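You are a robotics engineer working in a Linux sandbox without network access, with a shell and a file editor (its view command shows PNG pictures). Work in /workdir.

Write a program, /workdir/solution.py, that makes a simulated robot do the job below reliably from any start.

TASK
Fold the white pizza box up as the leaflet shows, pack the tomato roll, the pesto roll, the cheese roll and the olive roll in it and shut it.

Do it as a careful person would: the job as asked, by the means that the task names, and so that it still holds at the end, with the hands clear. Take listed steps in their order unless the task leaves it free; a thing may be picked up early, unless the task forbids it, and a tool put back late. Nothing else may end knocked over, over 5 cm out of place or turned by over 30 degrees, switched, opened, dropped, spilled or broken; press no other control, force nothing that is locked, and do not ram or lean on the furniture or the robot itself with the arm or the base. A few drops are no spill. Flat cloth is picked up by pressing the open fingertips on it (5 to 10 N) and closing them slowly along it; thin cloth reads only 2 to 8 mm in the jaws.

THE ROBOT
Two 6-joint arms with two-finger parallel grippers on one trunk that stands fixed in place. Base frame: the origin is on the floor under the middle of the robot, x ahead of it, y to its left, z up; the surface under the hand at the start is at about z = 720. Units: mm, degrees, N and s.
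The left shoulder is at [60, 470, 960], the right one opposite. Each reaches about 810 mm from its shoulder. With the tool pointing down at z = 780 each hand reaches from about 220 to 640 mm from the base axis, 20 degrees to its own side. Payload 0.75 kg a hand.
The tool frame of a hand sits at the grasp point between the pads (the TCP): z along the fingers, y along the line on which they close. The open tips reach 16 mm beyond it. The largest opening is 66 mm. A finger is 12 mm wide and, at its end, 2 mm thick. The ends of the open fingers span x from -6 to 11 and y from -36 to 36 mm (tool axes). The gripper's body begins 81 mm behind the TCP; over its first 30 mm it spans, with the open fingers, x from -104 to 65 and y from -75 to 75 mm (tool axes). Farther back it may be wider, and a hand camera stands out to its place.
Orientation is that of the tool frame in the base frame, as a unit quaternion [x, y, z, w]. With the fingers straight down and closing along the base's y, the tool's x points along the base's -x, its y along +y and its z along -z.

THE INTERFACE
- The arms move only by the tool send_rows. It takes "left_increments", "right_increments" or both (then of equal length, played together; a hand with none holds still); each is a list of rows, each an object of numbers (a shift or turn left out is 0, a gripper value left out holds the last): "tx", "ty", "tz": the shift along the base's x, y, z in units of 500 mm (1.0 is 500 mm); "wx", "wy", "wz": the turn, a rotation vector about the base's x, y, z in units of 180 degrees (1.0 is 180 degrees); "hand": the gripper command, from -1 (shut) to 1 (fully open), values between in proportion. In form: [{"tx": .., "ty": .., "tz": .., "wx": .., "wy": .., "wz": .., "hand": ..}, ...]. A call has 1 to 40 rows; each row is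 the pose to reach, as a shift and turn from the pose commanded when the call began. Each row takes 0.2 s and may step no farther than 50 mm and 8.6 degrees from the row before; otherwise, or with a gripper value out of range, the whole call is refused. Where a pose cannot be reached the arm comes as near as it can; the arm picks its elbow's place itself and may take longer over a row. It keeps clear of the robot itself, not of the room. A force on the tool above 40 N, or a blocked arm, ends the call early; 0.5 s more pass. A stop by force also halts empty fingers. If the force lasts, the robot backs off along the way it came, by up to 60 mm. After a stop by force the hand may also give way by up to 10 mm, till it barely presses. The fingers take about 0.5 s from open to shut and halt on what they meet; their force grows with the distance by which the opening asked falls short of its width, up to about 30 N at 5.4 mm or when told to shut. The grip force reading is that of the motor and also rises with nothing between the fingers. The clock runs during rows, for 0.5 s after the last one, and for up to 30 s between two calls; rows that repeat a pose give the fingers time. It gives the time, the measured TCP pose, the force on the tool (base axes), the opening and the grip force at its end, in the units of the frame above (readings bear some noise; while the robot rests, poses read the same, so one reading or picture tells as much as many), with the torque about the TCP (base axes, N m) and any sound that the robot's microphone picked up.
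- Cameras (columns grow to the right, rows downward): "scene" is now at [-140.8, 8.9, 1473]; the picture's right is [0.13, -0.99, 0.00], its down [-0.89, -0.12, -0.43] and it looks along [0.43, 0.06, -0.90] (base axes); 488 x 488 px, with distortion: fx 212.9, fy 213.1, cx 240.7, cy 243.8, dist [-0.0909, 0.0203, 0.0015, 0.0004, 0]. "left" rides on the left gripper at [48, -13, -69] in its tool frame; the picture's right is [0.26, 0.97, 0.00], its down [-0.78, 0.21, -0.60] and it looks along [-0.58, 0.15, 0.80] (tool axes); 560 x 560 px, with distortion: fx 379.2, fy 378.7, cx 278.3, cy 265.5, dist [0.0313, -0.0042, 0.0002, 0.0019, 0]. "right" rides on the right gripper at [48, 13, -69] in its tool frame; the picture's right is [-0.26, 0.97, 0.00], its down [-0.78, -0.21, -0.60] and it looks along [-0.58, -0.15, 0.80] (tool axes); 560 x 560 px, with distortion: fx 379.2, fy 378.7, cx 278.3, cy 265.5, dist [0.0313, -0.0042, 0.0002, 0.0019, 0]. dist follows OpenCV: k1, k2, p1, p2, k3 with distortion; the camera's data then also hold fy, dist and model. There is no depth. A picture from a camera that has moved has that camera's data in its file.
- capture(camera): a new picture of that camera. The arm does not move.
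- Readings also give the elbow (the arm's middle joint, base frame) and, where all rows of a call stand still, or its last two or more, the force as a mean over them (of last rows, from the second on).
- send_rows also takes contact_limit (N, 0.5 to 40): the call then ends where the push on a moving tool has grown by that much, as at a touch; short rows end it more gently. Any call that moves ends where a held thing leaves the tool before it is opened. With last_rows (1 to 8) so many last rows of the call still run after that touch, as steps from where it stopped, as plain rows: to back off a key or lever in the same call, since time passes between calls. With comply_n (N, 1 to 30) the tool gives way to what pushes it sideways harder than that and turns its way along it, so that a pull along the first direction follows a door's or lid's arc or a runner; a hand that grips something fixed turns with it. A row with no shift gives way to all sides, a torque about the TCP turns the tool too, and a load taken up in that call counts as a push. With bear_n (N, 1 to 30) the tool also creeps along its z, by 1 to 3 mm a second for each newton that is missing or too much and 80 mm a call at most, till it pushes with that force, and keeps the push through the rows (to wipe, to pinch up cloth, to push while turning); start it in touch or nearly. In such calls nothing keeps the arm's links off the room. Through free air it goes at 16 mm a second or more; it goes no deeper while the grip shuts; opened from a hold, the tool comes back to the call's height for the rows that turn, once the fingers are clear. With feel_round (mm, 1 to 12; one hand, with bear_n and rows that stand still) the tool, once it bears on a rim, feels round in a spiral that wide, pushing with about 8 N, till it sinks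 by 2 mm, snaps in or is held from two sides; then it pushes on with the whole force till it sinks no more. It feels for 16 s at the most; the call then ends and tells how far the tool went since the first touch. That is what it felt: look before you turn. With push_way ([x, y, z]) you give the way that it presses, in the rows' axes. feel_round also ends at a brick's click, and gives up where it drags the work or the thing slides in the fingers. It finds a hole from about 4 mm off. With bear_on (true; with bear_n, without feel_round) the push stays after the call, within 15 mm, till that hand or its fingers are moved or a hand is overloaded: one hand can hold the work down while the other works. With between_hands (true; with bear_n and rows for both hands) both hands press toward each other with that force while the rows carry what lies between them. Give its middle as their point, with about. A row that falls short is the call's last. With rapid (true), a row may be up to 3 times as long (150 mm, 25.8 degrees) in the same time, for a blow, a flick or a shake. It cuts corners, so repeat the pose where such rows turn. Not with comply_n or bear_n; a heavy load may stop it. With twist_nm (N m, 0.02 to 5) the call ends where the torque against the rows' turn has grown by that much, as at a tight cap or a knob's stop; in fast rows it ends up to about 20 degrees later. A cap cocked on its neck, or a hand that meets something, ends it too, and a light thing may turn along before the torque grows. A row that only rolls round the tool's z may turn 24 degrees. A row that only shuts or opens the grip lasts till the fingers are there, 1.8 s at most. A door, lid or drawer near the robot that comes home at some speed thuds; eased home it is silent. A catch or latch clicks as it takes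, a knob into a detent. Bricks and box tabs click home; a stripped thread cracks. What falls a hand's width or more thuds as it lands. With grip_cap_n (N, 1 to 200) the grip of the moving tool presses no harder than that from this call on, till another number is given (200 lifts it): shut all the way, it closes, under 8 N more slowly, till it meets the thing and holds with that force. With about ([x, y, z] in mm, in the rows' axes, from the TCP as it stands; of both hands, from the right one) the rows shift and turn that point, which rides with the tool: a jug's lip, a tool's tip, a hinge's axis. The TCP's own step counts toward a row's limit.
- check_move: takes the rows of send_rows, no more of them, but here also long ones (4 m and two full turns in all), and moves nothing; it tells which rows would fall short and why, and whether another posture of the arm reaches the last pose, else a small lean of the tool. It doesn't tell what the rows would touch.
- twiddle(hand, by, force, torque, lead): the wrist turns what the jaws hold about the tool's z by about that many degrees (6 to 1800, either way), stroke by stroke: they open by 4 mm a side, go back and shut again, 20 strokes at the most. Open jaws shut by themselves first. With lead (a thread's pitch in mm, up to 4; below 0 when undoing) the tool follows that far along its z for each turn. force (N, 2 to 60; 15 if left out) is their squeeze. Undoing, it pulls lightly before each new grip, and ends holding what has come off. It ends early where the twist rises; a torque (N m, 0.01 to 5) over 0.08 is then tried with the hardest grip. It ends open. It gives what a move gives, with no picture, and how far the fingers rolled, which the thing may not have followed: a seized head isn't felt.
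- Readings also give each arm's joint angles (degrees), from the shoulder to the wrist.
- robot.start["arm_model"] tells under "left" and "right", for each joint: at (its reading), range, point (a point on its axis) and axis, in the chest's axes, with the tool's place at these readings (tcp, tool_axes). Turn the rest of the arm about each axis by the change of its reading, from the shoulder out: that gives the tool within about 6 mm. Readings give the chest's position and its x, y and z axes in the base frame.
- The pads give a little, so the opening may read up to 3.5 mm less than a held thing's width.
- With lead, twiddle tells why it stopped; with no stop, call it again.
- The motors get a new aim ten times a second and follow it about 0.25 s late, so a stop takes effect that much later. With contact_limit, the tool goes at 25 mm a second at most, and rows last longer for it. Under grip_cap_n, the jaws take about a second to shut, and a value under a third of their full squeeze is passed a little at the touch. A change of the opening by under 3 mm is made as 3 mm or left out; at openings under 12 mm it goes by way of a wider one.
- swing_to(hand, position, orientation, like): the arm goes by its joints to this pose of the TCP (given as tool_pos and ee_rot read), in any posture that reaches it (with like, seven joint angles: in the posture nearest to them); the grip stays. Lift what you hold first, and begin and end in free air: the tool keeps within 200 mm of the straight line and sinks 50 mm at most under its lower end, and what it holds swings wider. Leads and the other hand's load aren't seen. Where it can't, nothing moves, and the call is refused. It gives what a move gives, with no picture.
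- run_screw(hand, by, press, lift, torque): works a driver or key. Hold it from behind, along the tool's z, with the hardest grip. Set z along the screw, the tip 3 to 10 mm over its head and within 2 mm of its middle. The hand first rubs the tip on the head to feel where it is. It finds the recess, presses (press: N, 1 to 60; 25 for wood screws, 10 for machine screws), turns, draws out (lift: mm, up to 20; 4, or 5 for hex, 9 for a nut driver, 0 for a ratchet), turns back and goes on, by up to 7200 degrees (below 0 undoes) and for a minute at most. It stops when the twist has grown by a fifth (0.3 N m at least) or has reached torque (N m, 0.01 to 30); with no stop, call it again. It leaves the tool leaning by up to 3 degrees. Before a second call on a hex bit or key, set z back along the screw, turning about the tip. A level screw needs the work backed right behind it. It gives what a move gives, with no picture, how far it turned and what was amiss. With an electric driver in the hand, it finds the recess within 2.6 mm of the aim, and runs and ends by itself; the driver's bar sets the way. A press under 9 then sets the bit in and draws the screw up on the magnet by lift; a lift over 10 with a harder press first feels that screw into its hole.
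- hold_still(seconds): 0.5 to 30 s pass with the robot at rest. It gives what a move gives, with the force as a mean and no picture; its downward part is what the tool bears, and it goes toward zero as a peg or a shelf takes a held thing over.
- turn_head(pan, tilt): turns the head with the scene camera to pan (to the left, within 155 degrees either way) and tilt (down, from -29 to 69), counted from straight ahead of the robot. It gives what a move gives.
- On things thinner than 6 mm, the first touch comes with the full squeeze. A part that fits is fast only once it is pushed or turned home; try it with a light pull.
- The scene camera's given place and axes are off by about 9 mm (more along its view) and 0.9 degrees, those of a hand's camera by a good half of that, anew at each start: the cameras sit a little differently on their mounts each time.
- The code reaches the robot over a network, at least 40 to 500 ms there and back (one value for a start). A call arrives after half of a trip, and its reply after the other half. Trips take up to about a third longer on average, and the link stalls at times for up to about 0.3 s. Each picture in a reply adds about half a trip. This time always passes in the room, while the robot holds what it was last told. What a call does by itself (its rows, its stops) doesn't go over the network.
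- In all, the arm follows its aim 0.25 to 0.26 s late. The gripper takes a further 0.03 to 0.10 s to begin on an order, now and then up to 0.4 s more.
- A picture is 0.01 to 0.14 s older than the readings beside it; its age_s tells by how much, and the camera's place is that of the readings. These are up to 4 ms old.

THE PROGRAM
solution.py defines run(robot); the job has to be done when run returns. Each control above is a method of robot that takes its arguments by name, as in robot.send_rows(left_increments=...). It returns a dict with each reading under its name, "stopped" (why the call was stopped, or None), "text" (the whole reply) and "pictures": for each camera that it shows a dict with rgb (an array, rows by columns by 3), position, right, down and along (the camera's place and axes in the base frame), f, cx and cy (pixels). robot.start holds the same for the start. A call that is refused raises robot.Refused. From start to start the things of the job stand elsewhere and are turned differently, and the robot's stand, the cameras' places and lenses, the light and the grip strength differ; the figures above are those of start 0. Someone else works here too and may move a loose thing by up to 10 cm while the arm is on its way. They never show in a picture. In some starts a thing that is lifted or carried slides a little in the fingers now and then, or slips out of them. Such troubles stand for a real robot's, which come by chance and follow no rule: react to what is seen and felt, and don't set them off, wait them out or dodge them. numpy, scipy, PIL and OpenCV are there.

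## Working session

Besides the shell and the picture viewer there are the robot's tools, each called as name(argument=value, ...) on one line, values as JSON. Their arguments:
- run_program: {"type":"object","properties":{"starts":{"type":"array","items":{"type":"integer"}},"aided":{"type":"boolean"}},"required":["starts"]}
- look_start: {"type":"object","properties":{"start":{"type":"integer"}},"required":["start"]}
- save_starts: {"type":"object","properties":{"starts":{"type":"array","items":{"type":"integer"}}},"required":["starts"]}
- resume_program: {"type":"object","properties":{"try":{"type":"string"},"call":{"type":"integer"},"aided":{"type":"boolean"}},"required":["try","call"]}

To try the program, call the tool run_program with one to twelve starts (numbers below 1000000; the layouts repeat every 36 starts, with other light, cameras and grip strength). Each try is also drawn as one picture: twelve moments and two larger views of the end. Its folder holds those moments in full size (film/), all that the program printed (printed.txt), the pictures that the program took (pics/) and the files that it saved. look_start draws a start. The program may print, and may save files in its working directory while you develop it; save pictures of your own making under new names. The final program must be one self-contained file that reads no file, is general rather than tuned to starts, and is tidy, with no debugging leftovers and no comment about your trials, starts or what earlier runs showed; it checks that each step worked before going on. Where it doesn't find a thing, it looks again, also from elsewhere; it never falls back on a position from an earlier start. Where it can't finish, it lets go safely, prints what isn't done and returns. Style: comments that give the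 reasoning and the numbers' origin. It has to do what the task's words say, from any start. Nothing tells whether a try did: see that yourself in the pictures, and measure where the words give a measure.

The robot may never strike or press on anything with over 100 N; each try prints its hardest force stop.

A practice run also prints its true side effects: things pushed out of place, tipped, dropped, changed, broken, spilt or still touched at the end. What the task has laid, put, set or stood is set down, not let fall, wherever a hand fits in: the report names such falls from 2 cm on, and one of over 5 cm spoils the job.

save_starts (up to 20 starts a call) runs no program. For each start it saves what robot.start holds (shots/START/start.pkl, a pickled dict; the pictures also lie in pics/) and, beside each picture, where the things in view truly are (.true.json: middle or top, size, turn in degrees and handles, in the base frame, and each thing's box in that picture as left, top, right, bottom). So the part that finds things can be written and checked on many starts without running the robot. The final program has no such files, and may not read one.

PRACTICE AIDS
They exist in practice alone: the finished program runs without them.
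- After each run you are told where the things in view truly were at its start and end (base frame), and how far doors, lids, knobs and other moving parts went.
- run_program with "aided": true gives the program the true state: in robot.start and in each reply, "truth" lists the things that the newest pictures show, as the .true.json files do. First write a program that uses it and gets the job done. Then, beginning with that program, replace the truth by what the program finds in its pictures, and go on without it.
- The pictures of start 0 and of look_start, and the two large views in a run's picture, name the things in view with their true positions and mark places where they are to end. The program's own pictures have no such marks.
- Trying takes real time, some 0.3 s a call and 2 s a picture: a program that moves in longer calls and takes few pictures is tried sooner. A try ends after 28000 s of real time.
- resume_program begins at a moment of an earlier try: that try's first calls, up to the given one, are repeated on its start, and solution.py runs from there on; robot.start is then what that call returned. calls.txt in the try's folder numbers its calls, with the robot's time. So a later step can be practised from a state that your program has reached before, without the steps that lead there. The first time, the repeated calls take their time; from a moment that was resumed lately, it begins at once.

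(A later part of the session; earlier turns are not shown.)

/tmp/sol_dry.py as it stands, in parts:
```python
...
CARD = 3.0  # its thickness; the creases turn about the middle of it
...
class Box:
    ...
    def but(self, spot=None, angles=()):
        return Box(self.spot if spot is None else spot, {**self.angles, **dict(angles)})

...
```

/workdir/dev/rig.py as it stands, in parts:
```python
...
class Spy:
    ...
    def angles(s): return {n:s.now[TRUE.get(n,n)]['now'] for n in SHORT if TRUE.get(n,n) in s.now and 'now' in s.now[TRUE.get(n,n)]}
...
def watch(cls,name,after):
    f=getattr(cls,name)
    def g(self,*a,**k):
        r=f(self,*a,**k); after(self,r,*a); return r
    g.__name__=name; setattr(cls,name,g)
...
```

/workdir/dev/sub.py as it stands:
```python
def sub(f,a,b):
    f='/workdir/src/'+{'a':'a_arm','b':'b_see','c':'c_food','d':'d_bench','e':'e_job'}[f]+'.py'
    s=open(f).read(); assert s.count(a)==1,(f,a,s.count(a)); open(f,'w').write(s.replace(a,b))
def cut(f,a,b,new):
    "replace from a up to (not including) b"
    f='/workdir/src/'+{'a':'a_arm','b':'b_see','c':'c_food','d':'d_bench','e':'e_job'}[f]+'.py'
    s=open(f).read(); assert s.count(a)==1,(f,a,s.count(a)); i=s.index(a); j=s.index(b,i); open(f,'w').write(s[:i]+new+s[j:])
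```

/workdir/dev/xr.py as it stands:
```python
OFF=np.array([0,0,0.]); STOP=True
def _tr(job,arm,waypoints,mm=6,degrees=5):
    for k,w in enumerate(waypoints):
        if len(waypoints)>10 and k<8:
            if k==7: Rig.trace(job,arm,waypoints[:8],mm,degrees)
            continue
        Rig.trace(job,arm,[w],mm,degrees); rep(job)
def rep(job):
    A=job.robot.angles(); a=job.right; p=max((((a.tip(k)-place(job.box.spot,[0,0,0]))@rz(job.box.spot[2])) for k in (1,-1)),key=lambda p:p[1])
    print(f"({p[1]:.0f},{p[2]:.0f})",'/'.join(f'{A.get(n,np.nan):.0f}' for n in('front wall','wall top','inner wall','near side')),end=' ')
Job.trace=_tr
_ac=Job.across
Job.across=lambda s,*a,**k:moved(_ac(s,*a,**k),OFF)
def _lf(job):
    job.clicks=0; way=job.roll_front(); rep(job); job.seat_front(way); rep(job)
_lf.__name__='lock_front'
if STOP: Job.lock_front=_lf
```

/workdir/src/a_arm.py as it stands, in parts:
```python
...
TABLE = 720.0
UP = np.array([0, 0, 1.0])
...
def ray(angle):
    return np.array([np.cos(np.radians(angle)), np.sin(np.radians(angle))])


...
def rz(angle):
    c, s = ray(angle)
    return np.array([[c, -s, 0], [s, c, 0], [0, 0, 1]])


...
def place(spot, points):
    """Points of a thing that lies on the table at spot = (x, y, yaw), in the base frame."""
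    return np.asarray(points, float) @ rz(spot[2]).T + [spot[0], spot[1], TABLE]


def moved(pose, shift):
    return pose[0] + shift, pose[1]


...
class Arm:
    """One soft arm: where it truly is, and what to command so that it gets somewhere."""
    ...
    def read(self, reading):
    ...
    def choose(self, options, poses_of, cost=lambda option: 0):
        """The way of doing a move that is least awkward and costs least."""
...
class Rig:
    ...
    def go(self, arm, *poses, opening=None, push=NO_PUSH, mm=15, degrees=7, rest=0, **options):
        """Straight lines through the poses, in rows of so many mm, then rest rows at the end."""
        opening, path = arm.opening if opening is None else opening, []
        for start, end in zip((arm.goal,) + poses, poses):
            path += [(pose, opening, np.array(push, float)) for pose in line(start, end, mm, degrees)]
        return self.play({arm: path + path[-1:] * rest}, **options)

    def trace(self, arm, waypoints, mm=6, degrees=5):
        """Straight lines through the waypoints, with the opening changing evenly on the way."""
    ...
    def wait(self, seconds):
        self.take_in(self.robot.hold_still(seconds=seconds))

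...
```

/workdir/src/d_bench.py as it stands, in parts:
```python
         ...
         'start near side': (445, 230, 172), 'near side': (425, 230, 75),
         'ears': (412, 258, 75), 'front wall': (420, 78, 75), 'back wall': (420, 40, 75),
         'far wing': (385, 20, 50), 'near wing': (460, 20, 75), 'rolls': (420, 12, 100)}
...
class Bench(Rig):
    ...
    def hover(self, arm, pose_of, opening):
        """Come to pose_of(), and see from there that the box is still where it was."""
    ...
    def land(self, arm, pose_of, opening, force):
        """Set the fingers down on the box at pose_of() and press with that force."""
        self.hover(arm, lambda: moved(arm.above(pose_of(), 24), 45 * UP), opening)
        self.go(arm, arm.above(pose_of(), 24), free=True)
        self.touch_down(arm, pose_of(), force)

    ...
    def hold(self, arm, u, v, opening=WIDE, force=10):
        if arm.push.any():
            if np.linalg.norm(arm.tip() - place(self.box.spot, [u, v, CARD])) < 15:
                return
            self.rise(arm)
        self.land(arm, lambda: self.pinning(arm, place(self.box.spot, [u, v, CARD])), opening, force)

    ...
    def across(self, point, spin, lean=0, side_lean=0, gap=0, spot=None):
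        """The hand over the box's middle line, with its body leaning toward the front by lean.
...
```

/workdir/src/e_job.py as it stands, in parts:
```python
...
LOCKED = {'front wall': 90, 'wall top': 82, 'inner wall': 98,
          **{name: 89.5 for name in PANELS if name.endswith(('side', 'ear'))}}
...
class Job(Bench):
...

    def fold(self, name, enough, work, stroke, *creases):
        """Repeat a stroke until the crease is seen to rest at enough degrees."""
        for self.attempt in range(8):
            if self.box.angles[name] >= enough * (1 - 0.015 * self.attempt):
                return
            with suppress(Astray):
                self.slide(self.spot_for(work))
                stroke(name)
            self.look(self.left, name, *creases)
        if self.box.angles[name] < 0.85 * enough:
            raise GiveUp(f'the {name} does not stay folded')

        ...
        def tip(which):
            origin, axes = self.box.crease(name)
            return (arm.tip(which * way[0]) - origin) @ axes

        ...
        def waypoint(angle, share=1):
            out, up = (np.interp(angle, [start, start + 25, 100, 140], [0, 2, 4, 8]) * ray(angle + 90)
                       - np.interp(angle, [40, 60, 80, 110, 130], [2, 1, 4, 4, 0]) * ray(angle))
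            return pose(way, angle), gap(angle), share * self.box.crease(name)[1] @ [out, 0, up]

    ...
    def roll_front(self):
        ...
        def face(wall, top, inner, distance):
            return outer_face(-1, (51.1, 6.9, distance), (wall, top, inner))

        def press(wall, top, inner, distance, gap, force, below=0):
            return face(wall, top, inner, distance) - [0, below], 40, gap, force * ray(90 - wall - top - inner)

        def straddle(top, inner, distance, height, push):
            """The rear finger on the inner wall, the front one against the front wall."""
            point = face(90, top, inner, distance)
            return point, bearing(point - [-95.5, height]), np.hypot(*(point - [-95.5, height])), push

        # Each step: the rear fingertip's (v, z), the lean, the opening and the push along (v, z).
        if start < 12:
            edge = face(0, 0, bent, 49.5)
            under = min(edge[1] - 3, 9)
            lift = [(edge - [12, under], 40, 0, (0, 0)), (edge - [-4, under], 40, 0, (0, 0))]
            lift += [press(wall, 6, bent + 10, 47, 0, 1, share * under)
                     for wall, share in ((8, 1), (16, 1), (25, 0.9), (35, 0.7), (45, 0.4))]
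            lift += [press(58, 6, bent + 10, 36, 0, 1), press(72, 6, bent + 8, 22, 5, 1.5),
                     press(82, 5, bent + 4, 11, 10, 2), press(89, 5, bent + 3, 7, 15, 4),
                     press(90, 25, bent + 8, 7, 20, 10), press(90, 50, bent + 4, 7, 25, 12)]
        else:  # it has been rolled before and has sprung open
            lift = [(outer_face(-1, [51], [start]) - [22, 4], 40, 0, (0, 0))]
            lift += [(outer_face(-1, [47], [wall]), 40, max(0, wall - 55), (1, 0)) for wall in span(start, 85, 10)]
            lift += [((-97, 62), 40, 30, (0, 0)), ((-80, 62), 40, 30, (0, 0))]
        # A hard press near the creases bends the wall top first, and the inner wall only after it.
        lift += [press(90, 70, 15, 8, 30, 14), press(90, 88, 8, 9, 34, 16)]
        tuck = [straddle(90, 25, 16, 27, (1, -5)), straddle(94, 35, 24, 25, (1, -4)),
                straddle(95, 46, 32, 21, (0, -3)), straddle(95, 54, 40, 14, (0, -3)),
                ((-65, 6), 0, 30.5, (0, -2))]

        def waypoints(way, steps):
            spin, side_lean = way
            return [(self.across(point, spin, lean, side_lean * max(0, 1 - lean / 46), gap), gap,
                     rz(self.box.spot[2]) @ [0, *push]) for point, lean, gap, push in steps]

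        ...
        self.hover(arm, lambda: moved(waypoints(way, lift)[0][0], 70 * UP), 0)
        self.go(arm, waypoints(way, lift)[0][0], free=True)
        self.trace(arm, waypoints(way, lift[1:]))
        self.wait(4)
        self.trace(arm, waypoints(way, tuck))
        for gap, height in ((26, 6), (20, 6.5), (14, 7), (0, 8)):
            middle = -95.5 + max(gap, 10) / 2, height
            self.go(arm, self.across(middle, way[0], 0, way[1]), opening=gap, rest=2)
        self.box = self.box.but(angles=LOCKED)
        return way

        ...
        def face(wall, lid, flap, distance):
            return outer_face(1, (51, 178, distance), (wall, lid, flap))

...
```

resume_program(try="084_start45", call=328, aided=true)

```text
start 45: the program ran to its end; ended at 712 s after 43 calls; force stops 0; side effects: roll board was pushed out of place; picture: runs/086_start45/film.png
truly, at the start (base frame, mm): white pizza box middle [447.0, 220.0, 721.0], turned -1.0 degrees; tomato roll middle [313.0, -130.0, 742.0], turned 95.0 degrees; white pizza box inside top [447.0, 221.0, 723.0], turned -1.0 degrees; pesto roll middle [321.0, -219.0, 742.0], turned 175.0 degrees; cheese roll middle [409.0, -121.0, 742.0], turned -105.0 degrees; olive roll middle [417.0, -211.0, 742.0], turned -25.0 degrees; serving board middle [365.0, -170.0, 726.0], turned 95.0 degrees; white pizza box left front ear middle [321.0, 101.0, 721.0], turned to -0.0 degrees (shut 90.0, open 0.0); white pizza box left side middle [323.0, 221.0, 721.0], turned to 0.0 degrees (shut 90.0, open 0.0); white pizza box front wall middle [445.0, 100.0, 721.0], turned to -0.0 degrees (shut 90.0, open 0.0); white pizza box wall top middle [445.0, 71.0, 721.0], turned to -0.0 degrees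 (shut 90.0, open 0.0); white pizza box inner wall middle [445.0, 43.0, 721.0], turned to -0.0 degrees (shut 90.0, open 0.0); white pizza box left back ear middle [324.0, 341.0, 721.0], turned to 0.0 degrees (shut 90.0, open 0.0); white pizza box back wall middle [449.0, 339.0, 721.0], turned to -0.0 degrees (shut 90.0, open 0.0); white pizza box right front ear middle [570.0, 98.0, 721.0], turned to -0.0 degrees (shut 90.0, open 0.0); white pizza box right side middle [572.0, 218.0, 721.0], turned to 0.0 degrees (shut 90.0, open 0.0)
truly, at the end (base frame, mm): white pizza box middle [418.0, 74.0, 722.0], turned 0.0 degrees; tomato roll middle [324.0, -216.0, 742.0], turned 94.0 degrees; white pizza box inside top [418.0, 75.0, 723.0], turned 0.0 degrees; pesto roll middle [331.0, -306.0, 742.0], turned 174.0 degrees; cheese roll middle [391.0, -201.0, 742.0], turned -108.0 degrees; olive roll middle [426.0, -299.0, 742.0], turned -26.0 degrees; white pizza box lid flap middle [417.0, 418.0, 722.0], turned to 0.0 degrees (shut 90.0, open 0.0); white pizza box left lid wing middle [303.0, 311.0, 722.0], turned to 0.0 degrees (shut 90.0, open 0.0); white pizza box lid middle [417.0, 308.0, 721.0], turned to -0.0 degrees (shut 90.0, open 0.0); serving board middle [375.0, -258.0, 726.0], turned 94.0 degrees; white pizza box right lid wing middle [532.0, 312.0, 722.0], turned to 0.1 degrees (shut 90.0, open 0.0); white pizza box left back ear middle [347.0, 165.0, 748.0], turned to 87.8 degrees (shut 90.0, open 0.0); white pizza box back wall middle [418.0, 193.0, 721.0], turned to -0.0 degrees (shut 90.0, open 0.0); white pizza box right back ear middle [489.0, 166.0, 748.0], turned to 87.5 degrees (shut 90.0, open 0.0)
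truly, parts that move: white pizza box left front ear turns from 90 (shut) to 0 (open) degrees: -0 at the start, -0 to 87.8 on the way, 87.8 at the end; white pizza box left side turns from 90 (shut) to 0 (open) degrees: 0 at the start, 0 to 88.6 on the way, 88.6 at the end; white pizza box front wall turns from 90 (shut) to 0 (open) degrees: -0 at the start, -0 to 90.6 on the way, 52.1 at the end; white pizza box wall top turns from 90 (shut) to 0 (open) degrees: -0 at the start, -0 to 59.8 on the way, 33.7 at the end; white pizza box inner wall turns from 90 (shut) to 0 (open) degrees: -0 at the start, -0 to 131.5 on the way, 77.6 at the end; white pizza box left back ear turns from 90 (shut) to 0 (open) degrees: 0 at the start, 0 to 87.8 on the way, 87.8 at the end; white pizza box back wall turns from 90 (shut) to 0 (open) degrees: -0 at the start, -0 to 0.2 on the way, -0 at the end; white pizza box right front ear turns from 90 (shut) to 0 (open) degrees: -0 at the start, -0 to 92.8 on the way, 89 at the end
(-98,74) 81/7/30/86 (-90,71) 90/6/28/86 (-83,68) 90/13/39/86 (-80,64) 91/17/50/86 (-82,51) 87/20/99/86 (-82,43) 90/18/122/86   ! 346 ['_tr', 'trace'] stopped in row 2 (right hand): the held thing left the tool; []
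(-75,43) 86/11/116/87   ! 348 ['_tr', 'trace'] stopped in row 3 (right hand): the held thing left the tool; []
(-71,33) 90/13/124/87 (-69,24) 90/14/130/87 (-68,17) 90/16/131/87 (-67,6) 90/16/132/88  roll_front(F33)(-89,2) 91/54/123/88  seat_front(F31)(-87,68) 52/34/78/89 
== lock_front ck368 t703 [419.0, 73.0] y0 FW52 WT34 IW78 FS88 FFE89 FBE88 NS89 NBE88
END [418.0, 74.0] y0 FBE88 NBE88
```

```bash
cd /workdir && cat > /tmp/e2.py <<'E'
exec(open('/workdir/dev/sub.py').read())
cut('e','''        def press(wall, top, inner''','''        def straddle(''','''        def press(wall, top, inner, distance, gap, force, slant=0, below=0):
            """The push is square to the inner wall, but for a slant toward that wall's end."""
            push = force * ray(90 + slant - wall - top - inner)
            return face(wall, top, inner, distance) - [0, below], 40, gap, push

''')
sub('e','47, 0, 1, share * under)','47, 0, 1, 0, share * under)')
cut('e','''            lift += [press(58, 6''','''        else:  # it has been rolled''','''            lift += [press(58, 6, bent + 10, 36, 0, 2, -30), press(72, 6, bent + 10, 22, 4, 3.5, -35),
                     press(82, 6, bent + 8, 11, 8, 5, -38), press(89, 6, bent + 6, 8, 14, 5.5, -35),
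                     press(90, 25, 35, 10, 22, 10, 30), press(90, 50, 35, 10, 28, 10, 35)]
''')
cut('e','''        # A hard press near the creases''','''        tuck = [''','''        # Of two creases the one with more torque gives way. It has to be the wall top's, which also
        # has to press the ears down. So the lever is short, and the push nearly square to the wall top.
        lift += [press(90, 70, 35, 10, 31, 11, 35), press(90, 88, 30, 10, 34, 14, 30)]
''')
E
python3 /tmp/e2.py; X=xr dev/mk lock_front 084_start45 328
```

```text
(no output)
```

resume_program(try="084_start45", call=328, aided=true)

```text
start 45: the program ran to its end; ended at 713 s after 42 calls; force stops 0; side effects: roll board was pushed out of place; picture: runs/087_start45/film.png
truly, at the start (base frame, mm): white pizza box middle [447.0, 220.0, 721.0], turned -1.0 degrees; tomato roll middle [313.0, -130.0, 742.0], turned 95.0 degrees; white pizza box inside top [447.0, 221.0, 723.0], turned -1.0 degrees; pesto roll middle [321.0, -219.0, 742.0], turned 175.0 degrees; cheese roll middle [409.0, -121.0, 742.0], turned -105.0 degrees; olive roll middle [417.0, -211.0, 742.0], turned -25.0 degrees; serving board middle [365.0, -170.0, 726.0], turned 95.0 degrees; white pizza box left front ear middle [321.0, 101.0, 721.0], turned to -0.0 degrees (shut 90.0, open 0.0); white pizza box left side middle [323.0, 221.0, 721.0], turned to 0.0 degrees (shut 90.0, open 0.0); white pizza box front wall middle [445.0, 100.0, 721.0], turned to -0.0 degrees (shut 90.0, open 0.0); white pizza box wall top middle [445.0, 71.0, 721.0], turned to -0.0 degrees (shut 90.0, open 0.0); white pizza box inner wall middle [445.0, 43.0, 721.0], turned to -0.0 degrees (shut 90.0,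 open 0.0); white pizza box left back ear middle [324.0, 341.0, 721.0], turned to 0.0 degrees (shut 90.0, open 0.0); white pizza box back wall middle [449.0, 339.0, 721.0], turned to -0.0 degrees (shut 90.0, open 0.0); white pizza box right front ear middle [570.0, 98.0, 721.0], turned to -0.0 degrees (shut 90.0, open 0.0); white pizza box right side middle [572.0, 218.0, 721.0], turned to 0.0 degrees (shut 90.0, open 0.0)
truly, at the end (base frame, mm): white pizza box middle [419.0, 75.0, 722.0], turned 0.0 degrees; tomato roll middle [324.0, -216.0, 742.0], turned 94.0 degrees; white pizza box inside top [419.0, 77.0, 723.0], turned 0.0 degrees; pesto roll middle [331.0, -306.0, 742.0], turned 174.0 degrees; cheese roll middle [391.0, -201.0, 742.0], turned -108.0 degrees; olive roll middle [426.0, -299.0, 742.0], turned -26.0 degrees; white pizza box lid flap middle [420.0, 419.0, 722.0], turned to 0.0 degrees (shut 90.0, open 0.0); white pizza box left lid wing middle [305.0, 313.0, 722.0], turned to 0.0 degrees (shut 90.0, open 0.0); white pizza box lid middle [420.0, 309.0, 721.0], turned to 0.0 degrees (shut 90.0, open 0.0); serving board middle [375.0, -258.0, 726.0], turned 94.0 degrees; white pizza box right lid wing middle [534.0, 312.0, 722.0], turned to 0.1 degrees (shut 90.0, open 0.0); white pizza box left back ear middle [341.0, 167.0, 754.0], turned to 87.8 degrees (shut 90.0, open 0.0); white pizza box back wall middle [419.0, 195.0, 721.0], turned to -0.0 degrees (shut 90.0, open 0.0); white pizza box right back ear middle [499.0, 167.0, 755.0], turned to 87.5 degrees (shut 90.0, open 0.0)
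truly, parts that move: white pizza box left front ear turns from 90 (shut) to 0 (open) degrees: -0 at the start, -0 to 87.8 on the way, 87.8 at the end; white pizza box left side turns from 90 (shut) to 0 (open) degrees: 0 at the start, 0 to 85.9 on the way, 74 at the end; white pizza box front wall turns from 90 (shut) to 0 (open) degrees: -0 at the start, -0 to 109.8 on the way, 63.2 at the end; white pizza box wall top turns from 90 (shut) to 0 (open) degrees: -0 at the start, -0 to 125.6 on the way, 74.9 at the end; white pizza box inner wall turns from 90 (shut) to 0 (open) degrees: -0 at the start, -0 to 40.2 on the way, 20.4 at the end; white pizza box left back ear turns from 90 (shut) to 0 (open) degrees: 0 at the start, 0 to 87.8 on the way, 87.8 at the end; white pizza box back wall turns from 90 (shut) to 0 (open) degrees: -0 at the start, -0 to 0.4 on the way, -0 at the end; white pizza box right front ear turns from 90 (shut) to 0 (open) degrees: -0 at the start, -0 to 172 on the way, 101.6 at the end
(-102,64) 84/5/25/86 (-93,65) 90/7/26/86 (-85,63) 93/14/33/83 (-77,62) 100/12/33/74 (-74,60) 102/15/38/72 (-73,59) 102/17/40/72 (-68,54) 105/34/38/69 (-63,50) 108/47/32/66 (-59,40) 110/73/33/63 (-57,30) 109/88/33/62 (-56,24) 109/93/34/62  roll_front(F28)(-72,27) 94/122/23/72   ! 366 ['seat_front', 'rise'] stopped in row 5 (right hand): the held thing left the tool; []
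 seat_front(F36)(-78,90) 63/75/20/74 
== lock_front ck367 t703 [419.0, 74.0] y0 FW63 WT75 IW20 FS72 FFE104 FBE88 NS74 NBE88
END [419.0, 75.0] y0 FBE88 NBE88
```

```bash
cd /workdir && cat > /tmp/e2.py <<'E'
exec(open('/workdir/dev/sub.py').read())
cut('e','''            lift += [press(58, 6''','''        else:  # it has been rolled''','''            lift += [press(58, 6, bent + 10, 36, 0, 1), press(72, 6, bent + 8, 24, 10, 1.5),
                     press(82, 5, bent + 4, 14, 20, 2), press(89, 5, bent + 3, 10, 30, 3),
                     press(90, 25, bent + 12, 10, 34, 6), press(90, 50, bent + 12, 10, 34, 6)]
''')
cut('e','''        # Of two creases the one''','''        tuck = [''','''        # Of two creases the one with more torque gives way.
        lift += [press(90, 70, bent + 10, 10, 34, 7), press(90, 88, bent, 10, 34, 10),
                 straddle(75, 35, 8, 38, (1, -5)), straddle(90, 30, 8, 36, (1, -15))]
''')
E
python3 /tmp/e2.py; X=xr dev/mk lock_front 084_start45 328
```

```text
(no output)
```

resume_program(try="084_start45", call=328, aided=true)

```text
start 45: the program ran to its end; ended at 713 s after 46 calls; force stops 0; side effects: roll board was pushed out of place; picture: runs/088_start45/film.png
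truly, at the start (base frame, mm): white pizza box middle [447.0, 220.0, 721.0], turned -1.0 degrees; tomato roll middle [313.0, -130.0, 742.0], turned 95.0 degrees; white pizza box inside top [447.0, 221.0, 723.0], turned -1.0 degrees; pesto roll middle [321.0, -219.0, 742.0], turned 175.0 degrees; cheese roll middle [409.0, -121.0, 742.0], turned -105.0 degrees; olive roll middle [417.0, -211.0, 742.0], turned -25.0 degrees; serving board middle [365.0, -170.0, 726.0], turned 95.0 degrees; white pizza box left front ear middle [321.0, 101.0, 721.0], turned to -0.0 degrees (shut 90.0, open 0.0); white pizza box left side middle [323.0, 221.0, 721.0], turned to 0.0 degrees (shut 90.0, open 0.0); white pizza box front wall middle [445.0, 100.0, 721.0], turned to -0.0 degrees (shut 90.0, open 0.0); white pizza box wall top middle [445.0, 71.0, 721.0], turned to -0.0 degrees (shut 90.0, open 0.0); white pizza box inner wall middle [445.0, 43.0, 721.0], turned to -0.0 degrees (shut 90.0, open 0.0); white pizza box left back ear middle [324.0, 341.0, 721.0], turned to 0.0 degrees (shut 90.0, open 0.0); white pizza box back wall middle [449.0, 339.0, 721.0], turned to -0.0 degrees (shut 90.0, open 0.0); white pizza box right front ear middle [570.0, 98.0, 721.0], turned to -0.0 degrees (shut 90.0, open 0.0); white pizza box right side middle [572.0, 218.0, 721.0], turned to 0.0 degrees (shut 90.0, open 0.0)
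truly, at the end (base frame, mm): white pizza box middle [419.0, 74.0, 722.0], turned 0.0 degrees; tomato roll middle [324.0, -216.0, 742.0], turned 94.0 degrees; white pizza box inside top [419.0, 76.0, 723.0], turned 0.0 degrees; pesto roll middle [331.0, -306.0, 742.0], turned 174.0 degrees; cheese roll middle [391.0, -201.0, 742.0], turned -108.0 degrees; olive roll middle [426.0, -299.0, 742.0], turned -26.0 degrees; white pizza box lid flap middle [419.0, 419.0, 722.0], turned to 0.0 degrees (shut 90.0, open 0.0); white pizza box left lid wing middle [304.0, 312.0, 722.0], turned to 0.0 degrees (shut 90.0, open 0.0); white pizza box lid middle [419.0, 309.0, 721.0], turned to 0.0 degrees (shut 90.0, open 0.0); serving board middle [375.0, -258.0, 726.0], turned 94.0 degrees; white pizza box right lid wing middle [533.0, 312.0, 722.0], turned to 0.1 degrees (shut 90.0, open 0.0); white pizza box left back ear middle [348.0, 166.0, 748.0], turned to 87.8 degrees (shut 90.0, open 0.0); white pizza box back wall middle [419.0, 194.0, 721.0], turned to -0.0 degrees (shut 90.0, open 0.0); white pizza box right back ear middle [490.0, 166.0, 748.0], turned to 87.5 degrees (shut 90.0, open 0.0)
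truly, parts that move: white pizza box left front ear turns from 90 (shut) to 0 (open) degrees: -0 at the start, -0 to 87.8 on the way, 87.8 at the end; white pizza box left side turns from 90 (shut) to 0 (open) degrees: 0 at the start, 0 to 88 on the way, 88 at the end; white pizza box front wall turns from 90 (shut) to 0 (open) degrees: -0 at the start, -0 to 90.5 on the way, 52.1 at the end; white pizza box wall top turns from 90 (shut) to 0 (open) degrees: -0 at the start, -0 to 63.5 on the way, 34.4 at the end; white pizza box inner wall turns from 90 (shut) to 0 (open) degrees: -0 at the start, -0 to 118.7 on the way, 70.8 at the end; white pizza box left back ear turns from 90 (shut) to 0 (open) degrees: 0 at the start, 0 to 87.8 on the way, 87.8 at the end; white pizza box back wall turns from 90 (shut) to 0 (open) degrees: -0 at the start, -0 to 0.2 on the way, -0 at the end; white pizza box right front ear turns from 90 (shut) to 0 (open) degrees: -0 at the start, -0 to 91.9 on the way, 89 at the end
(-97,77) 81/7/31/86 (-89,75) 88/6/29/86 (-83,70) 90/12/37/86 (-78,64) 90/24/46/86 (-76,59) 90/33/50/86 (-79,49) 85/64/51/86 (-82,47) 86/60/65/86 (-83,44) 87/59/81/87 (-75,45) 87/53/71/87 (-69,38) 90/57/73/87   ! 350 ['_tr', 'trace'] stopped in row 3 (right hand): the held thing left the tool; []
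(-69,27) 88/59/85/87 (-69,16) 89/63/90/87 (-68,4) 88/62/93/87   ! 355 ['_lf', 'roll_front'] stopped in row 3 (right hand): the held thing left the tool; []
  ! 357 ['_lf', 'roll_front'] stopped in row 3 (right hand): the held thing left the tool; []
 roll_front(F32)(-89,3) 90/62/118/88  seat_front(F30)(-86,69) 52/34/71/88 
== lock_front ck371 t704 [420.0, 74.0] y0 FW52 WT34 IW71 FS88 FFE89 FBE88 NS88 NBE88
END [419.0, 74.0] y0 FBE88 NBE88
```

```bash
cd /workdir && cat > /tmp/e2.py <<'E'
exec(open('/workdir/dev/sub.py').read())
cut('e','''        def press(wall, top, inner''','''        def straddle(''','''        def press(wall, top, inner, distance, gap, push, below=0):
            return face(wall, top, inner, distance) - [0, below], 40, gap, push

''')
sub('e','47, 0, 1, 0, share * under)','47, 0, ray(55 - wall), share * under)')
cut('e','''            lift += [press(58, 6''','''        else:  # it has been rolled''','''            lift += [press(58, 6, bent + 10, 36, 0, (1, -1)), press(72, 6, bent + 10, 22, 10, (2, -2.5)),
                     press(82, 6, bent + 8, 12, 20, (2, -4)), press(89, 6, bent + 6, 10, 30, (2, -4))]
''')
cut('e','''        # Of two creases the one''','''        tuck = [''','''        # Of two creases the one with more torque gives way.
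        lift += [press(90, 25, 35, 10, 34, (4, -11)), press(90, 50, 35, 10, 34, (3, -13)),
                 press(90, 70, 35, 10, 34, (3, -14)), press(90, 90, 30, 10, 34, (3, -15))]
''')
E
python3 /tmp/e2.py; X=xr dev/mk lock_front 084_start45 328
```

```text
(no output)
```

resume_program(try="084_start45", call=328, aided=true)

```text
start 45: the program ran to its end; ended at 709 s after 42 calls; force stops 0; side effects: roll board was pushed out of place; picture: runs/089_start45/film.png
truly, at the start (base frame, mm): white pizza box middle [447.0, 220.0, 721.0], turned -1.0 degrees; tomato roll middle [313.0, -130.0, 742.0], turned 95.0 degrees; white pizza box inside top [447.0, 221.0, 723.0], turned -1.0 degrees; pesto roll middle [321.0, -219.0, 742.0], turned 175.0 degrees; cheese roll middle [409.0, -121.0, 742.0], turned -105.0 degrees; olive roll middle [417.0, -211.0, 742.0], turned -25.0 degrees; serving board middle [365.0, -170.0, 726.0], turned 95.0 degrees; white pizza box left front ear middle [321.0, 101.0, 721.0], turned to -0.0 degrees (shut 90.0, open 0.0); white pizza box left side middle [323.0, 221.0, 721.0], turned to 0.0 degrees (shut 90.0, open 0.0); white pizza box front wall middle [445.0, 100.0, 721.0], turned to -0.0 degrees (shut 90.0, open 0.0); white pizza box wall top middle [445.0, 71.0, 721.0], turned to -0.0 degrees (shut 90.0, open 0.0); white pizza box inner wall middle [445.0, 43.0, 721.0], turned to -0.0 degrees (shut 90.0, open 0.0); white pizza box left back ear middle [324.0, 341.0, 721.0], turned to 0.0 degrees (shut 90.0, open 0.0); white pizza box back wall middle [449.0, 339.0, 721.0], turned to -0.0 degrees (shut 90.0, open 0.0); white pizza box right front ear middle [570.0, 98.0, 721.0], turned to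 -0.0 degrees (shut 90.0, open 0.0); white pizza box right side middle [572.0, 218.0, 721.0], turned to 0.0 degrees (shut 90.0, open 0.0)
truly, at the end (base frame, mm): white pizza box middle [419.0, 75.0, 722.0], turned 0.0 degrees; tomato roll middle [324.0, -216.0, 742.0], turned 94.0 degrees; white pizza box inside top [419.0, 77.0, 723.0], turned 0.0 degrees; pesto roll middle [331.0, -306.0, 742.0], turned 174.0 degrees; cheese roll middle [391.0, -201.0, 742.0], turned -108.0 degrees; olive roll middle [426.0, -299.0, 742.0], turned -26.0 degrees; white pizza box lid flap middle [417.0, 420.0, 722.0], turned to 0.0 degrees (shut 90.0, open 0.0); white pizza box left lid wing middle [303.0, 312.0, 722.0], turned to 0.0 degrees (shut 90.0, open 0.0); white pizza box lid middle [418.0, 310.0, 721.0], turned to 0.0 degrees (shut 90.0, open 0.0); serving board middle [375.0, -258.0, 726.0], turned 94.0 degrees; white pizza box right lid wing middle [532.0, 314.0, 722.0], turned to 0.1 degrees (shut 90.0, open 0.0); white pizza box left back ear middle [348.0, 167.0, 747.0], turned to 87.8 degrees (shut 90.0, open 0.0); white pizza box back wall middle [419.0, 195.0, 721.0], turned to -0.0 degrees (shut 90.0, open 0.0); white pizza box right back ear middle [490.0, 168.0, 747.0], turned to 87.8 degrees (shut 90.0, open 0.0)
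truly, parts that move: white pizza box left front ear turns from 90 (shut) to 0 (open) degrees: -0 at the start, -0 to 87.8 on the way, 87.8 at the end; white pizza box left side turns from 90 (shut) to 0 (open) degrees: 0 at the start, 0 to 89.7 on the way, 89.6 at the end; white pizza box front wall turns from 90 (shut) to 0 (open) degrees: -0 at the start, -0 to 90.7 on the way, 89.5 at the end; white pizza box wall top turns from 90 (shut) to 0 (open) degrees: -0 at the start, -0 to 93.6 on the way, 79.3 at the end; white pizza box inner wall turns from 90 (shut) to 0 (open) degrees: -0 at the start, -0 to 109.2 on the way, 99.7 at the end; white pizza box left back ear turns from 90 (shut) to 0 (open) degrees: 0 at the start, 0 to 87.8 on the way, 87.8 at the end; white pizza box back wall turns from 90 (shut) to 0 (open) degrees: -0 at the start, -0 to -0 on the way, -0 at the end; white pizza box right front ear turns from 90 (shut) to 0 (open) degrees: -0 at the start, -0 to 94.4 on the way, 89.6 at the end
(-99,69) 83/6/27/86 (-91,68) 90/5/26/86 (-84,63) 91/21/41/86 (-80,56) 91/48/41/86 (-79,50) 90/70/41/87 (-78,46) 91/80/41/88 (-74,46) 90/80/34/88   ! 347 ['_tr', 'trace'] stopped in row 1 (right hand): the held thing left the tool; []
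(-69,37) 91/90/38/89 (-67,29) 90/92/46/90 (-67,20) 90/92/55/90 (-67,7) 89/94/62/90  roll_front(F29)(-88,7) 90/71/109/90   ! 365 ['_lf', 'seat_front']  ['heard: click, click']
 seat_front(F30)(-86,70) 90/79/100/90 
== lock_front ck367 t700 [420.0, 75.0] y0 FW90 WT79 IW100 FS89 FFE90 FBE88 NS90 NBE88
END [419.0, 75.0] y0 FBE88 NBE88
```

```bash
cd /workdir && sed -i 's/^OFF=.*; STOP/OFF=np.array([0,-4,-5.]); STOP/' dev/xr.py && X=xr dev/mk lock_front 084_start45 328
```

```text
(no output)
```

resume_program(try="084_start45", call=328, aided=true)

```text
start 45: the program ran to its end; ended at 730 s after 54 calls; force stops 12, the hardest at 40 N; side effects: roll board was pushed out of place; picture: runs/090_start45/film.png
truly, at the start (base frame, mm): white pizza box middle [447.0, 220.0, 721.0], turned -1.0 degrees; tomato roll middle [313.0, -130.0, 742.0], turned 95.0 degrees; white pizza box inside top [447.0, 221.0, 723.0], turned -1.0 degrees; pesto roll middle [321.0, -219.0, 742.0], turned 175.0 degrees; cheese roll middle [409.0, -121.0, 742.0], turned -105.0 degrees; olive roll middle [417.0, -211.0, 742.0], turned -25.0 degrees; serving board middle [365.0, -170.0, 726.0], turned 95.0 degrees; white pizza box left front ear middle [321.0, 101.0, 721.0], turned to -0.0 degrees (shut 90.0, open 0.0); white pizza box left side middle [323.0, 221.0, 721.0], turned to 0.0 degrees (shut 90.0, open 0.0); white pizza box front wall middle [445.0, 100.0, 721.0], turned to -0.0 degrees (shut 90.0, open 0.0); white pizza box wall top middle [445.0, 71.0, 721.0], turned to -0.0 degrees (shut 90.0, open 0.0); white pizza box inner wall middle [445.0, 43.0, 721.0], turned to -0.0 degrees (shut 90.0, open 0.0); white pizza box left back ear middle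 [324.0, 341.0, 721.0], turned to 0.0 degrees (shut 90.0, open 0.0); white pizza box back wall middle [449.0, 339.0, 721.0], turned to -0.0 degrees (shut 90.0, open 0.0); white pizza box right front ear middle [570.0, 98.0, 721.0], turned to -0.0 degrees (shut 90.0, open 0.0); white pizza box right side middle [572.0, 218.0, 721.0], turned to 0.0 degrees (shut 90.0, open 0.0)
truly, at the end (base frame, mm): white pizza box middle [419.0, 75.0, 722.0], turned 0.0 degrees; tomato roll middle [324.0, -216.0, 742.0], turned 94.0 degrees; white pizza box inside top [419.0, 76.0, 723.0], turned 0.0 degrees; pesto roll middle [331.0, -306.0, 742.0], turned 174.0 degrees; cheese roll middle [390.0, -201.0, 742.0], turned -108.0 degrees; olive roll middle [426.0, -299.0, 742.0], turned -26.0 degrees; white pizza box lid flap middle [419.0, 419.0, 722.0], turned to 0.0 degrees (shut 90.0, open 0.0); white pizza box left lid wing middle [304.0, 312.0, 722.0], turned to 0.0 degrees (shut 90.0, open 0.0); white pizza box lid middle [419.0, 309.0, 722.0], turned to -0.0 degrees (shut 90.0, open 0.0); serving board middle [375.0, -258.0, 726.0], turned 94.0 degrees; white pizza box right lid wing middle [533.0, 312.0, 722.0], turned to 0.1 degrees (shut 90.0, open 0.0); white pizza box left back ear middle [349.0, 166.0, 747.0], turned to 87.8 degrees (shut 90.0, open 0.0); white pizza box back wall middle [419.0, 194.0, 722.0], turned to 0.0 degrees (shut 90.0, open 0.0); white pizza box right back ear middle [490.0, 167.0, 747.0], turned to 87.5 degrees (shut 90.0, open 0.0)
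truly, parts that move: white pizza box left front ear turns from 90 (shut) to 0 (open) degrees: -0 at the start, -0 to 87.8 on the way, 87.8 at the end; white pizza box left side turns from 90 (shut) to 0 (open) degrees: 0 at the start, 0 to 90.4 on the way, 90.4 at the end; white pizza box front wall turns from 90 (shut) to 0 (open) degrees: -0 at the start, -0 to 93.7 on the way, 54 at the end; white pizza box wall top turns from 90 (shut) to 0 (open) degrees: -0 at the start, -0 to 98.6 on the way, 57.4 at the end; white pizza box inner wall turns from 90 (shut) to 0 (open) degrees: -0 at the start, -0 to 61.5 on the way, 34.1 at the end; white pizza box left back ear turns from 90 (shut) to 0 (open) degrees: 0 at the start, 0 to 87.8 on the way, 87.8 at the end; white pizza box back wall turns from 90 (shut) to 0 (open) degrees: -0 at the start, -0 to 0.1 on the way, 0 at the end; white pizza box right front ear turns from 90 (shut) to 0 (open) degrees: -0 at the start, -0 to 138.5 on the way, 89 at the end
(-105,61) 83/4/23/86 (-96,63) 90/4/23/86 (-88,60) 93/22/33/83 (-84,55) 94/52/33/82 (-83,55) 94/58/25/82   ! 344 ['_tr', 'trace'] stopped in row 1 (right hand): the force on the tool passed  []
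(-83,55) 94/58/24/82   ! 347 ['_tr', 'trace'] stopped in row 3 (right hand): the force on the tool passed  []
(-77,56) 94/57/26/81   ! 349 ['_tr', 'trace'] stopped in row 4 (right hand): the force on the tool passed  []
(-70,57) 93/55/27/82   ! 351 ['_tr', 'trace'] stopped in row 5 (right hand): the force on the tool passed  []
(-69,56) 93/54/31/82   ! 353 ['_tr', 'trace'] stopped in row 5 (right hand): the force on the tool passed  []
(-67,56) 93/55/32/83   ! 355 ['_tr', 'trace'] stopped in row 5 (right hand): the force on the tool passed  []
(-66,56) 92/55/34/84   ! 357 ['_lf', 'roll_front'] stopped in row 4 (right hand): the force on the tool passed  []
  ! 359 ['_lf', 'roll_front'] stopped in row 4 (right hand): the force on the tool passed  []
  ! 361 ['_lf', 'roll_front'] stopped in row 5 (right hand): the force on the tool passed  []
  ! 363 ['_lf', 'roll_front'] stopped in row 6 (right hand): the force on the tool passed  []
 roll_front(F23)(-71,53) 91/61/37/86   ! 368 ['_lf', 'seat_front'] stopped in row 5 (right hand): the force on the tool passed  []
  ! 370 ['_lf', 'seat_front'] stopped in row 6 (right hand): the force on the tool passed  []
  ! 378 ['seat_front', 'rise'] stopped in row 4 (right hand): the held thing left the tool; []
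 seat_front(F36)(-78,87) 54/57/34/90 
== lock_front ck379 t721 [419.0, 74.0] y0 FW54 WT57 IW34 FS89 FFE89 FBE88 NS90 NBE88
END [419.0, 75.0] y0 FBE88 NBE88
```

```bash
cd /workdir && cat > /tmp/e2.py <<'E'
exec(open('/workdir/dev/sub.py').read())
cut('e','''            lift += [press(58, 6''','''        else:  # it has been rolled''','''            lift += [press(58, 6, bent + 10, 36, 0, (1, -1)), press(72, 6, bent + 10, 23, 10, (2, -2.5)),
                     press(82, 6, bent + 8, 14, 20, (2, -4)), press(89, 6, bent + 6, 12, 30, (1.5, -4))]
''')
cut('e','''        # Of two creases the one''','''        tuck = [''','''        # Of two creases the one with more torque gives way. That has to be the wall top's, which
        # also presses the ears down: hence the short lever. The front wall bears only 6 N along v.
        lift += [press(90, 25, 35, 12, 34, (2.5, -10)), press(90, 50, 35, 12, 34, (2, -12)),
                 press(90, 70, 35, 12, 34, (2, -13)), press(90, 90, 30, 12, 34, (2, -14))]
''')
cut('e','''        def waypoints(way, steps):''','''        self.box = self.box.but(angles=LOCKED)
        return way''','''        def waypoints(way, steps, level=0):
            spin, side_lean = way
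            return [(self.across(np.add(point, [0, level]), spin, lean, side_lean * max(0, 1 - lean / 46), gap),
                     gap, rz(self.box.spot[2]) @ [0, *push]) for point, lean, gap, push in steps]

        self.hold(self.left, 0, 65)
        way = arm.choose(product((0, 180), (0, 10, 20)),
                         lambda w: [waypoint[0] for waypoint in waypoints(w, lift + tuck)], lambda w: w[1] / 3)
        # The lever needs the height more exactly than the camera gives it, so the table is felt first.
        self.land(arm, lambda: waypoints(way, [((lift[0][0][0] - 6, 1), 40, 0, (0, 0))])[0][0], 0, 2)
        level = np.clip(arm.tip()[2] - TABLE - 1, -5, 5)
        self.trace(arm, waypoints(way, lift, level))
        self.wait(4)
        self.trace(arm, waypoints(way, tuck, level))
        for gap, height in ((26, 6), (20, 6.5), (14, 7), (0, 8)):
            middle = -95.5 + max(gap, 10) / 2, height + level
            self.go(arm, self.across(middle, way[0], 0, way[1]), opening=gap, rest=2)
''')
sub('d',"'front wall': (420, 78, 75)","'front wall': (392, 78, 75)")
E
python3 /tmp/e2.py; sed -i 's/^OFF=.*; STOP/OFF=np.array([0,-5,-4.]); STOP/' dev/xr.py; sed -i 's/k<8/k<9/; s/k==7/k==8/; s/waypoints\[:8\]/waypoints[:9]/' dev/xr.py; cat >> dev/xr.py <<'E'
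_tip=Arm.tip
def _t2(a,sense=0): return _tip(a,sense)-(OFF if sense==0 else 0)
Arm.tip=_t2
watch(Bench,'land',lambda job,r,arm,*a:print('land',(arm.tip()-place(job.box.spot,[0,0,0])),end=' '))
E
X=xr dev/mk lock_front 084_start45 328
```

```text
(no output)
```

resume_program(try="084_start45", call=328, aided=true)

```text
start 45: the program ran to its end; ended at 711 s after 44 calls; force stops 0; side effects: roll board was pushed out of place; picture: runs/091_start45/film.png
truly, at the start (base frame, mm): white pizza box middle [447.0, 220.0, 721.0], turned -1.0 degrees; tomato roll middle [313.0, -130.0, 742.0], turned 95.0 degrees; white pizza box inside top [447.0, 221.0, 723.0], turned -1.0 degrees; pesto roll middle [321.0, -219.0, 742.0], turned 175.0 degrees; cheese roll middle [409.0, -121.0, 742.0], turned -105.0 degrees; olive roll middle [417.0, -211.0, 742.0], turned -25.0 degrees; serving board middle [365.0, -170.0, 726.0], turned 95.0 degrees; white pizza box left front ear middle [321.0, 101.0, 721.0], turned to -0.0 degrees (shut 90.0, open 0.0); white pizza box left side middle [323.0, 221.0, 721.0], turned to 0.0 degrees (shut 90.0, open 0.0); white pizza box front wall middle [445.0, 100.0, 721.0], turned to -0.0 degrees (shut 90.0, open 0.0); white pizza box wall top middle [445.0, 71.0, 721.0], turned to -0.0 degrees (shut 90.0, open 0.0); white pizza box inner wall middle [445.0, 43.0, 721.0], turned to -0.0 degrees (shut 90.0, open 0.0); white pizza box left back ear middle [324.0, 341.0, 721.0], turned to 0.0 degrees (shut 90.0, open 0.0); white pizza box back wall middle [449.0, 339.0, 721.0], turned to -0.0 degrees (shut 90.0, open 0.0); white pizza box right front ear middle [570.0, 98.0, 721.0], turned to -0.0 degrees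 (shut 90.0, open 0.0); white pizza box right side middle [572.0, 218.0, 721.0], turned to 0.0 degrees (shut 90.0, open 0.0)
truly, at the end (base frame, mm): white pizza box middle [419.0, 75.0, 722.0], turned 0.0 degrees; tomato roll middle [324.0, -217.0, 742.0], turned 94.0 degrees; white pizza box inside top [419.0, 77.0, 723.0], turned 0.0 degrees; pesto roll middle [330.0, -306.0, 742.0], turned 174.0 degrees; cheese roll middle [390.0, -201.0, 742.0], turned -108.0 degrees; olive roll middle [426.0, -300.0, 742.0], turned -26.0 degrees; white pizza box lid flap middle [416.0, 419.0, 722.0], turned to 0.0 degrees (shut 90.0, open 0.0); white pizza box left lid wing middle [303.0, 312.0, 722.0], turned to 0.0 degrees (shut 90.0, open 0.0); white pizza box lid middle [417.0, 309.0, 721.0], turned to 0.0 degrees (shut 90.0, open 0.0); serving board middle [375.0, -258.0, 726.0], turned 94.0 degrees; white pizza box right lid wing middle [532.0, 314.0, 722.0], turned to 0.1 degrees (shut 90.0, open 0.0); white pizza box left back ear middle [346.0, 166.0, 749.0], turned to 87.8 degrees (shut 90.0, open 0.0); white pizza box back wall middle [418.0, 195.0, 721.0], turned to -0.0 degrees (shut 90.0, open 0.0); white pizza box right back ear middle [491.0, 168.0, 749.0], turned to 87.5 degrees (shut 90.0, open 0.0)
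truly, parts that move: white pizza box left front ear turns from 90 (shut) to 0 (open) degrees: -0 at the start, -0 to 87.8 on the way, 87.8 at the end; white pizza box left side turns from 90 (shut) to 0 (open) degrees: 0 at the start, 0 to 85.9 on the way, 85.9 at the end; white pizza box front wall turns from 90 (shut) to 0 (open) degrees: -0 at the start, -0 to 10.9 on the way, 10.3 at the end; white pizza box wall top turns from 90 (shut) to 0 (open) degrees: -0 at the start, -0.1 to 0.3 on the way, -0.1 at the end; white pizza box inner wall turns from 90 (shut) to 0 (open) degrees: -0 at the start, -0 to 19.3 on the way, 19.3 at the end; white pizza box left back ear turns from 90 (shut) to 0 (open) degrees: 0 at the start, 0 to 87.8 on the way, 87.8 at the end; white pizza box back wall turns from 90 (shut) to 0 (open) degrees: -0 at the start, -0 to -0 on the way, -0 at the end; white pizza box right front ear turns from 90 (shut) to 0 (open) degrees: -0 at the start, -0 to 86.9 on the way, 86.9 at the end
land [-1.  71.9  6.3] land [   2.5 -219.2    8.7] (-103,68) 11/-0/19/86 (-96,66) 11/-0/19/86 (-91,51) 11/-0/19/86 (-89,41) 11/-0/19/86 (-88,33) 11/-0/19/86 (-88,27) 11/-0/19/86 (-80,36) 11/-0/19/86 (-74,32) 11/-0/19/86 (-73,24) 11/-0/19/86 (-73,15) 11/-0/19/86 (-71,5) 11/-0/19/86  roll_front(F29)(-96,10) 11/-0/19/86  seat_front(F29)(-86,76) 10/-0/19/86 
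== lock_front ck369 t701 [420.0, 75.0] y0 FW10 IW19 FS86 FFE87 FBE88 NS86 NBE88
END [419.0, 75.0] y0 FBE88 NBE88
```

```bash
cd /workdir && cat > /tmp/e2.py <<'E'
exec(open('/workdir/dev/sub.py').read())
cut('e','''        # The lever needs the height''','''        self.box = self.box.but(angles=LOCKED)
        return way''','''        if start < 5:  # the lever needs the height more exactly than the camera gives it
            self.land(arm, lambda: self.across((-112, CARD + 1), way[0], 40), 0, 3)
            self.level = np.clip(arm.tip()[2] - TABLE - CARD - 1, -5, 5)
            self.go(arm, self.across((-140, 45), way[0], 40), free=True)
        self.hover(arm, lambda: moved(waypoints(way, lift)[0][0], 60 * UP), 0)
        self.go(arm, waypoints(way, lift)[0][0], free=True)
        self.trace(arm, waypoints(way, lift[1:]))
        self.wait(4)
        self.trace(arm, waypoints(way, tuck))
        for gap, height in ((26, 6), (20, 6.5), (14, 7), (0, 8)):
            middle = -95.5 + max(gap, 10) / 2, height + self.level
            self.go(arm, self.across(middle, way[0], 0, way[1]), opening=gap, rest=2)
''')
sub('e','def waypoints(way, steps, level=0):','def waypoints(way, steps):')
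sub('e','np.add(point, [0, level])','np.add(point, [0, self.level])')
sub('e','''            edge = face(0, 0, bent, 49.5)
''','''            edge = face(start, 0, bent, 49.5)
''')
sub('e','bent + 10, 47, 0, ray(55 - wall), share * under)','bent + 10, 42, 0, ray(55 - wall), share * under)')
sub('e','(35, 0.7), (45, 0.4))]','(35, 0.7), (45, 0.4)) if wall > start]')
sub('e','''    def fold(self, name, enough''','''    attempt = 0  # counts the repeats of a stroke
    level = 0  # by how much the right hand's height reads too high at the front wall

    def fold(self, name, enough''')
sub('e','if start < 12:\n            edge','if self.box.angles[\'wall top\'] < 10:\n            edge')
E
python3 /tmp/e2.py; X=xr dev/mk lock_front 084_start45 328
```

```text
(no output)
```

resume_program(try="084_start45", call=328, aided=true)

```text
start 45: the program ran to its end; ended at 726 s after 53 calls; force stops 5, the hardest at 40 N; side effects: roll board was pushed out of place; picture: runs/092_start45/film.png
truly, at the start (base frame, mm): white pizza box middle [447.0, 220.0, 721.0], turned -1.0 degrees; tomato roll middle [313.0, -130.0, 742.0], turned 95.0 degrees; white pizza box inside top [447.0, 221.0, 723.0], turned -1.0 degrees; pesto roll middle [321.0, -219.0, 742.0], turned 175.0 degrees; cheese roll middle [409.0, -121.0, 742.0], turned -105.0 degrees; olive roll middle [417.0, -211.0, 742.0], turned -25.0 degrees; serving board middle [365.0, -170.0, 726.0], turned 95.0 degrees; white pizza box left front ear middle [321.0, 101.0, 721.0], turned to -0.0 degrees (shut 90.0, open 0.0); white pizza box left side middle [323.0, 221.0, 721.0], turned to 0.0 degrees (shut 90.0, open 0.0); white pizza box front wall middle [445.0, 100.0, 721.0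], turned to -0.0 degrees (shut 90.0, open 0.0); white pizza box wall top middle [445.0, 71.0, 721.0], turned to -0.0 degrees (shut 90.0, open 0.0); white pizza box inner wall middle [445.0, 43.0, 721.0], turned to -0.0 degrees (shut 90.0, open 0.0); white pizza box left back ear middle [324.0, 341.0, 721.0], turned to 0.0 degrees (shut 90.0, open 0.0); white pizza box back wall middle [449.0, 339.0, 721.0], turned to -0.0 degrees (shut 90.0, open 0.0); white pizza box right front ear middle [570.0, 98.0, 721.0], turned to -0.0 degrees (shut 90.0, open 0.0); white pizza box right side middle [572.0, 218.0, 721.0], turned to 0.0 degrees (shut 90.0, open 0.0)
truly, at the end (base frame, mm): white pizza box middle [419.0, 74.0, 722.0], turned 0.0 degrees; tomato roll middle [324.0, -216.0, 742.0], turned 94.0 degrees; white pizza box inside top [419.0, 75.0, 723.0], turned 0.0 degrees; pesto roll middle [331.0, -306.0, 742.0], turned 174.0 degrees; cheese roll middle [390.0, -201.0, 742.0], turned -108.0 degrees; olive roll middle [426.0, -299.0, 742.0], turned -26.0 degrees; white pizza box lid flap middle [417.0, 418.0, 722.0], turned to 0.0 degrees (shut 90.0, open 0.0); white pizza box left lid wing middle [303.0, 311.0, 722.0], turned to 0.0 degrees (shut 90.0, open 0.0); white pizza box lid middle [418.0, 308.0, 721.0], turned to 0.0 degrees (shut 90.0, open 0.0); serving board middle [375.0, -258.0, 726.0], turned 94.0 degrees; white pizza box right lid wing middle [532.0, 312.0, 722.0], turned to 0.1 degrees (shut 90.0, open 0.0); white pizza box back wall middle [419.0, 193.0, 722.0], turned to -0.0 degrees (shut 90.0, open 0.0); white pizza box right back ear middle [490.0, 166.0, 748.0], turned to 87.7 degrees (shut 90.0, open 0.0)
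truly, parts that move: white pizza box left front ear turns from 90 (shut) to 0 (open) degrees: -0 at the start, -0 to 87.8 on the way, 87.8 at the end; white pizza box left side turns from 90 (shut) to 0 (open) degrees: 0 at the start, 0 to 88.4 on the way, 88.4 at the end; white pizza box front wall turns from 90 (shut) to 0 (open) degrees: -0 at the start, -0 to 91.7 on the way, 52.4 at the end; white pizza box wall top turns from 90 (shut) to 0 (open) degrees: -0 at the start, -0 to 72.1 on the way, 38.9 at the end; white pizza box inner wall turns from 90 (shut) to 0 (open) degrees: -0 at the start, -0 to 110.6 on the way, 65.5 at the end; white pizza box left back ear turns from 90 (shut) to 0 (open) degrees: 0 at the start, 0 to 87.8 on the way, 87.8 at the end; white pizza box back wall turns from 90 (shut) to 0 (open) degrees: -0 at the start, -0 to -0 on the way, -0 at the end; white pizza box right front ear turns from 90 (shut) to 0 (open) degrees: -0 at the start, -0 to 112.9 on the way, 89 at the end
land [-0.4 71.9  6.3] land [   0.1 -113.4    6.5] (-96,68) 86/5/26/86 (-90,62) 91/12/32/86 (-83,57) 92/47/35/85 (-82,54) 92/63/29/85   ! 350 ['_tr', 'trace'] stopped in row 1 (right hand): the force on the tool passed  []
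(-82,55) 91/65/26/86 (-76,53) 91/65/27/86 (-70,53) 91/63/32/86   ! 355 ['_tr', 'trace'] stopped in row 3 (right hand): the force on the tool passed  []
(-66,52) 91/60/38/86   ! 357 ['_tr', 'trace'] stopped in row 6 (right hand): the force on the tool passed  []
(-65,52) 91/61/38/87   ! 359 ['_tr', 'trace'] stopped in row 5 (right hand): the force on the tool passed  []
(-64,51) 91/62/39/87   ! 361 ['_lf', 'roll_front'] stopped in row 4 (right hand): the force on the tool passed  []
  ! 364 ['_lf', 'roll_front'] stopped in row 3 (right hand): the held thing left the tool; []
 roll_front(F36)(-89,5) 90/70/110/88  seat_front(F31)(-84,70) 52/39/66/88 
== lock_front ck378 t717 [420.0, 73.0] y0 FW52 WT39 IW66 FS88 FFE89 FBE88 NS88 NBE88
END [419.0, 74.0] y0 FBE88 NBE88
```

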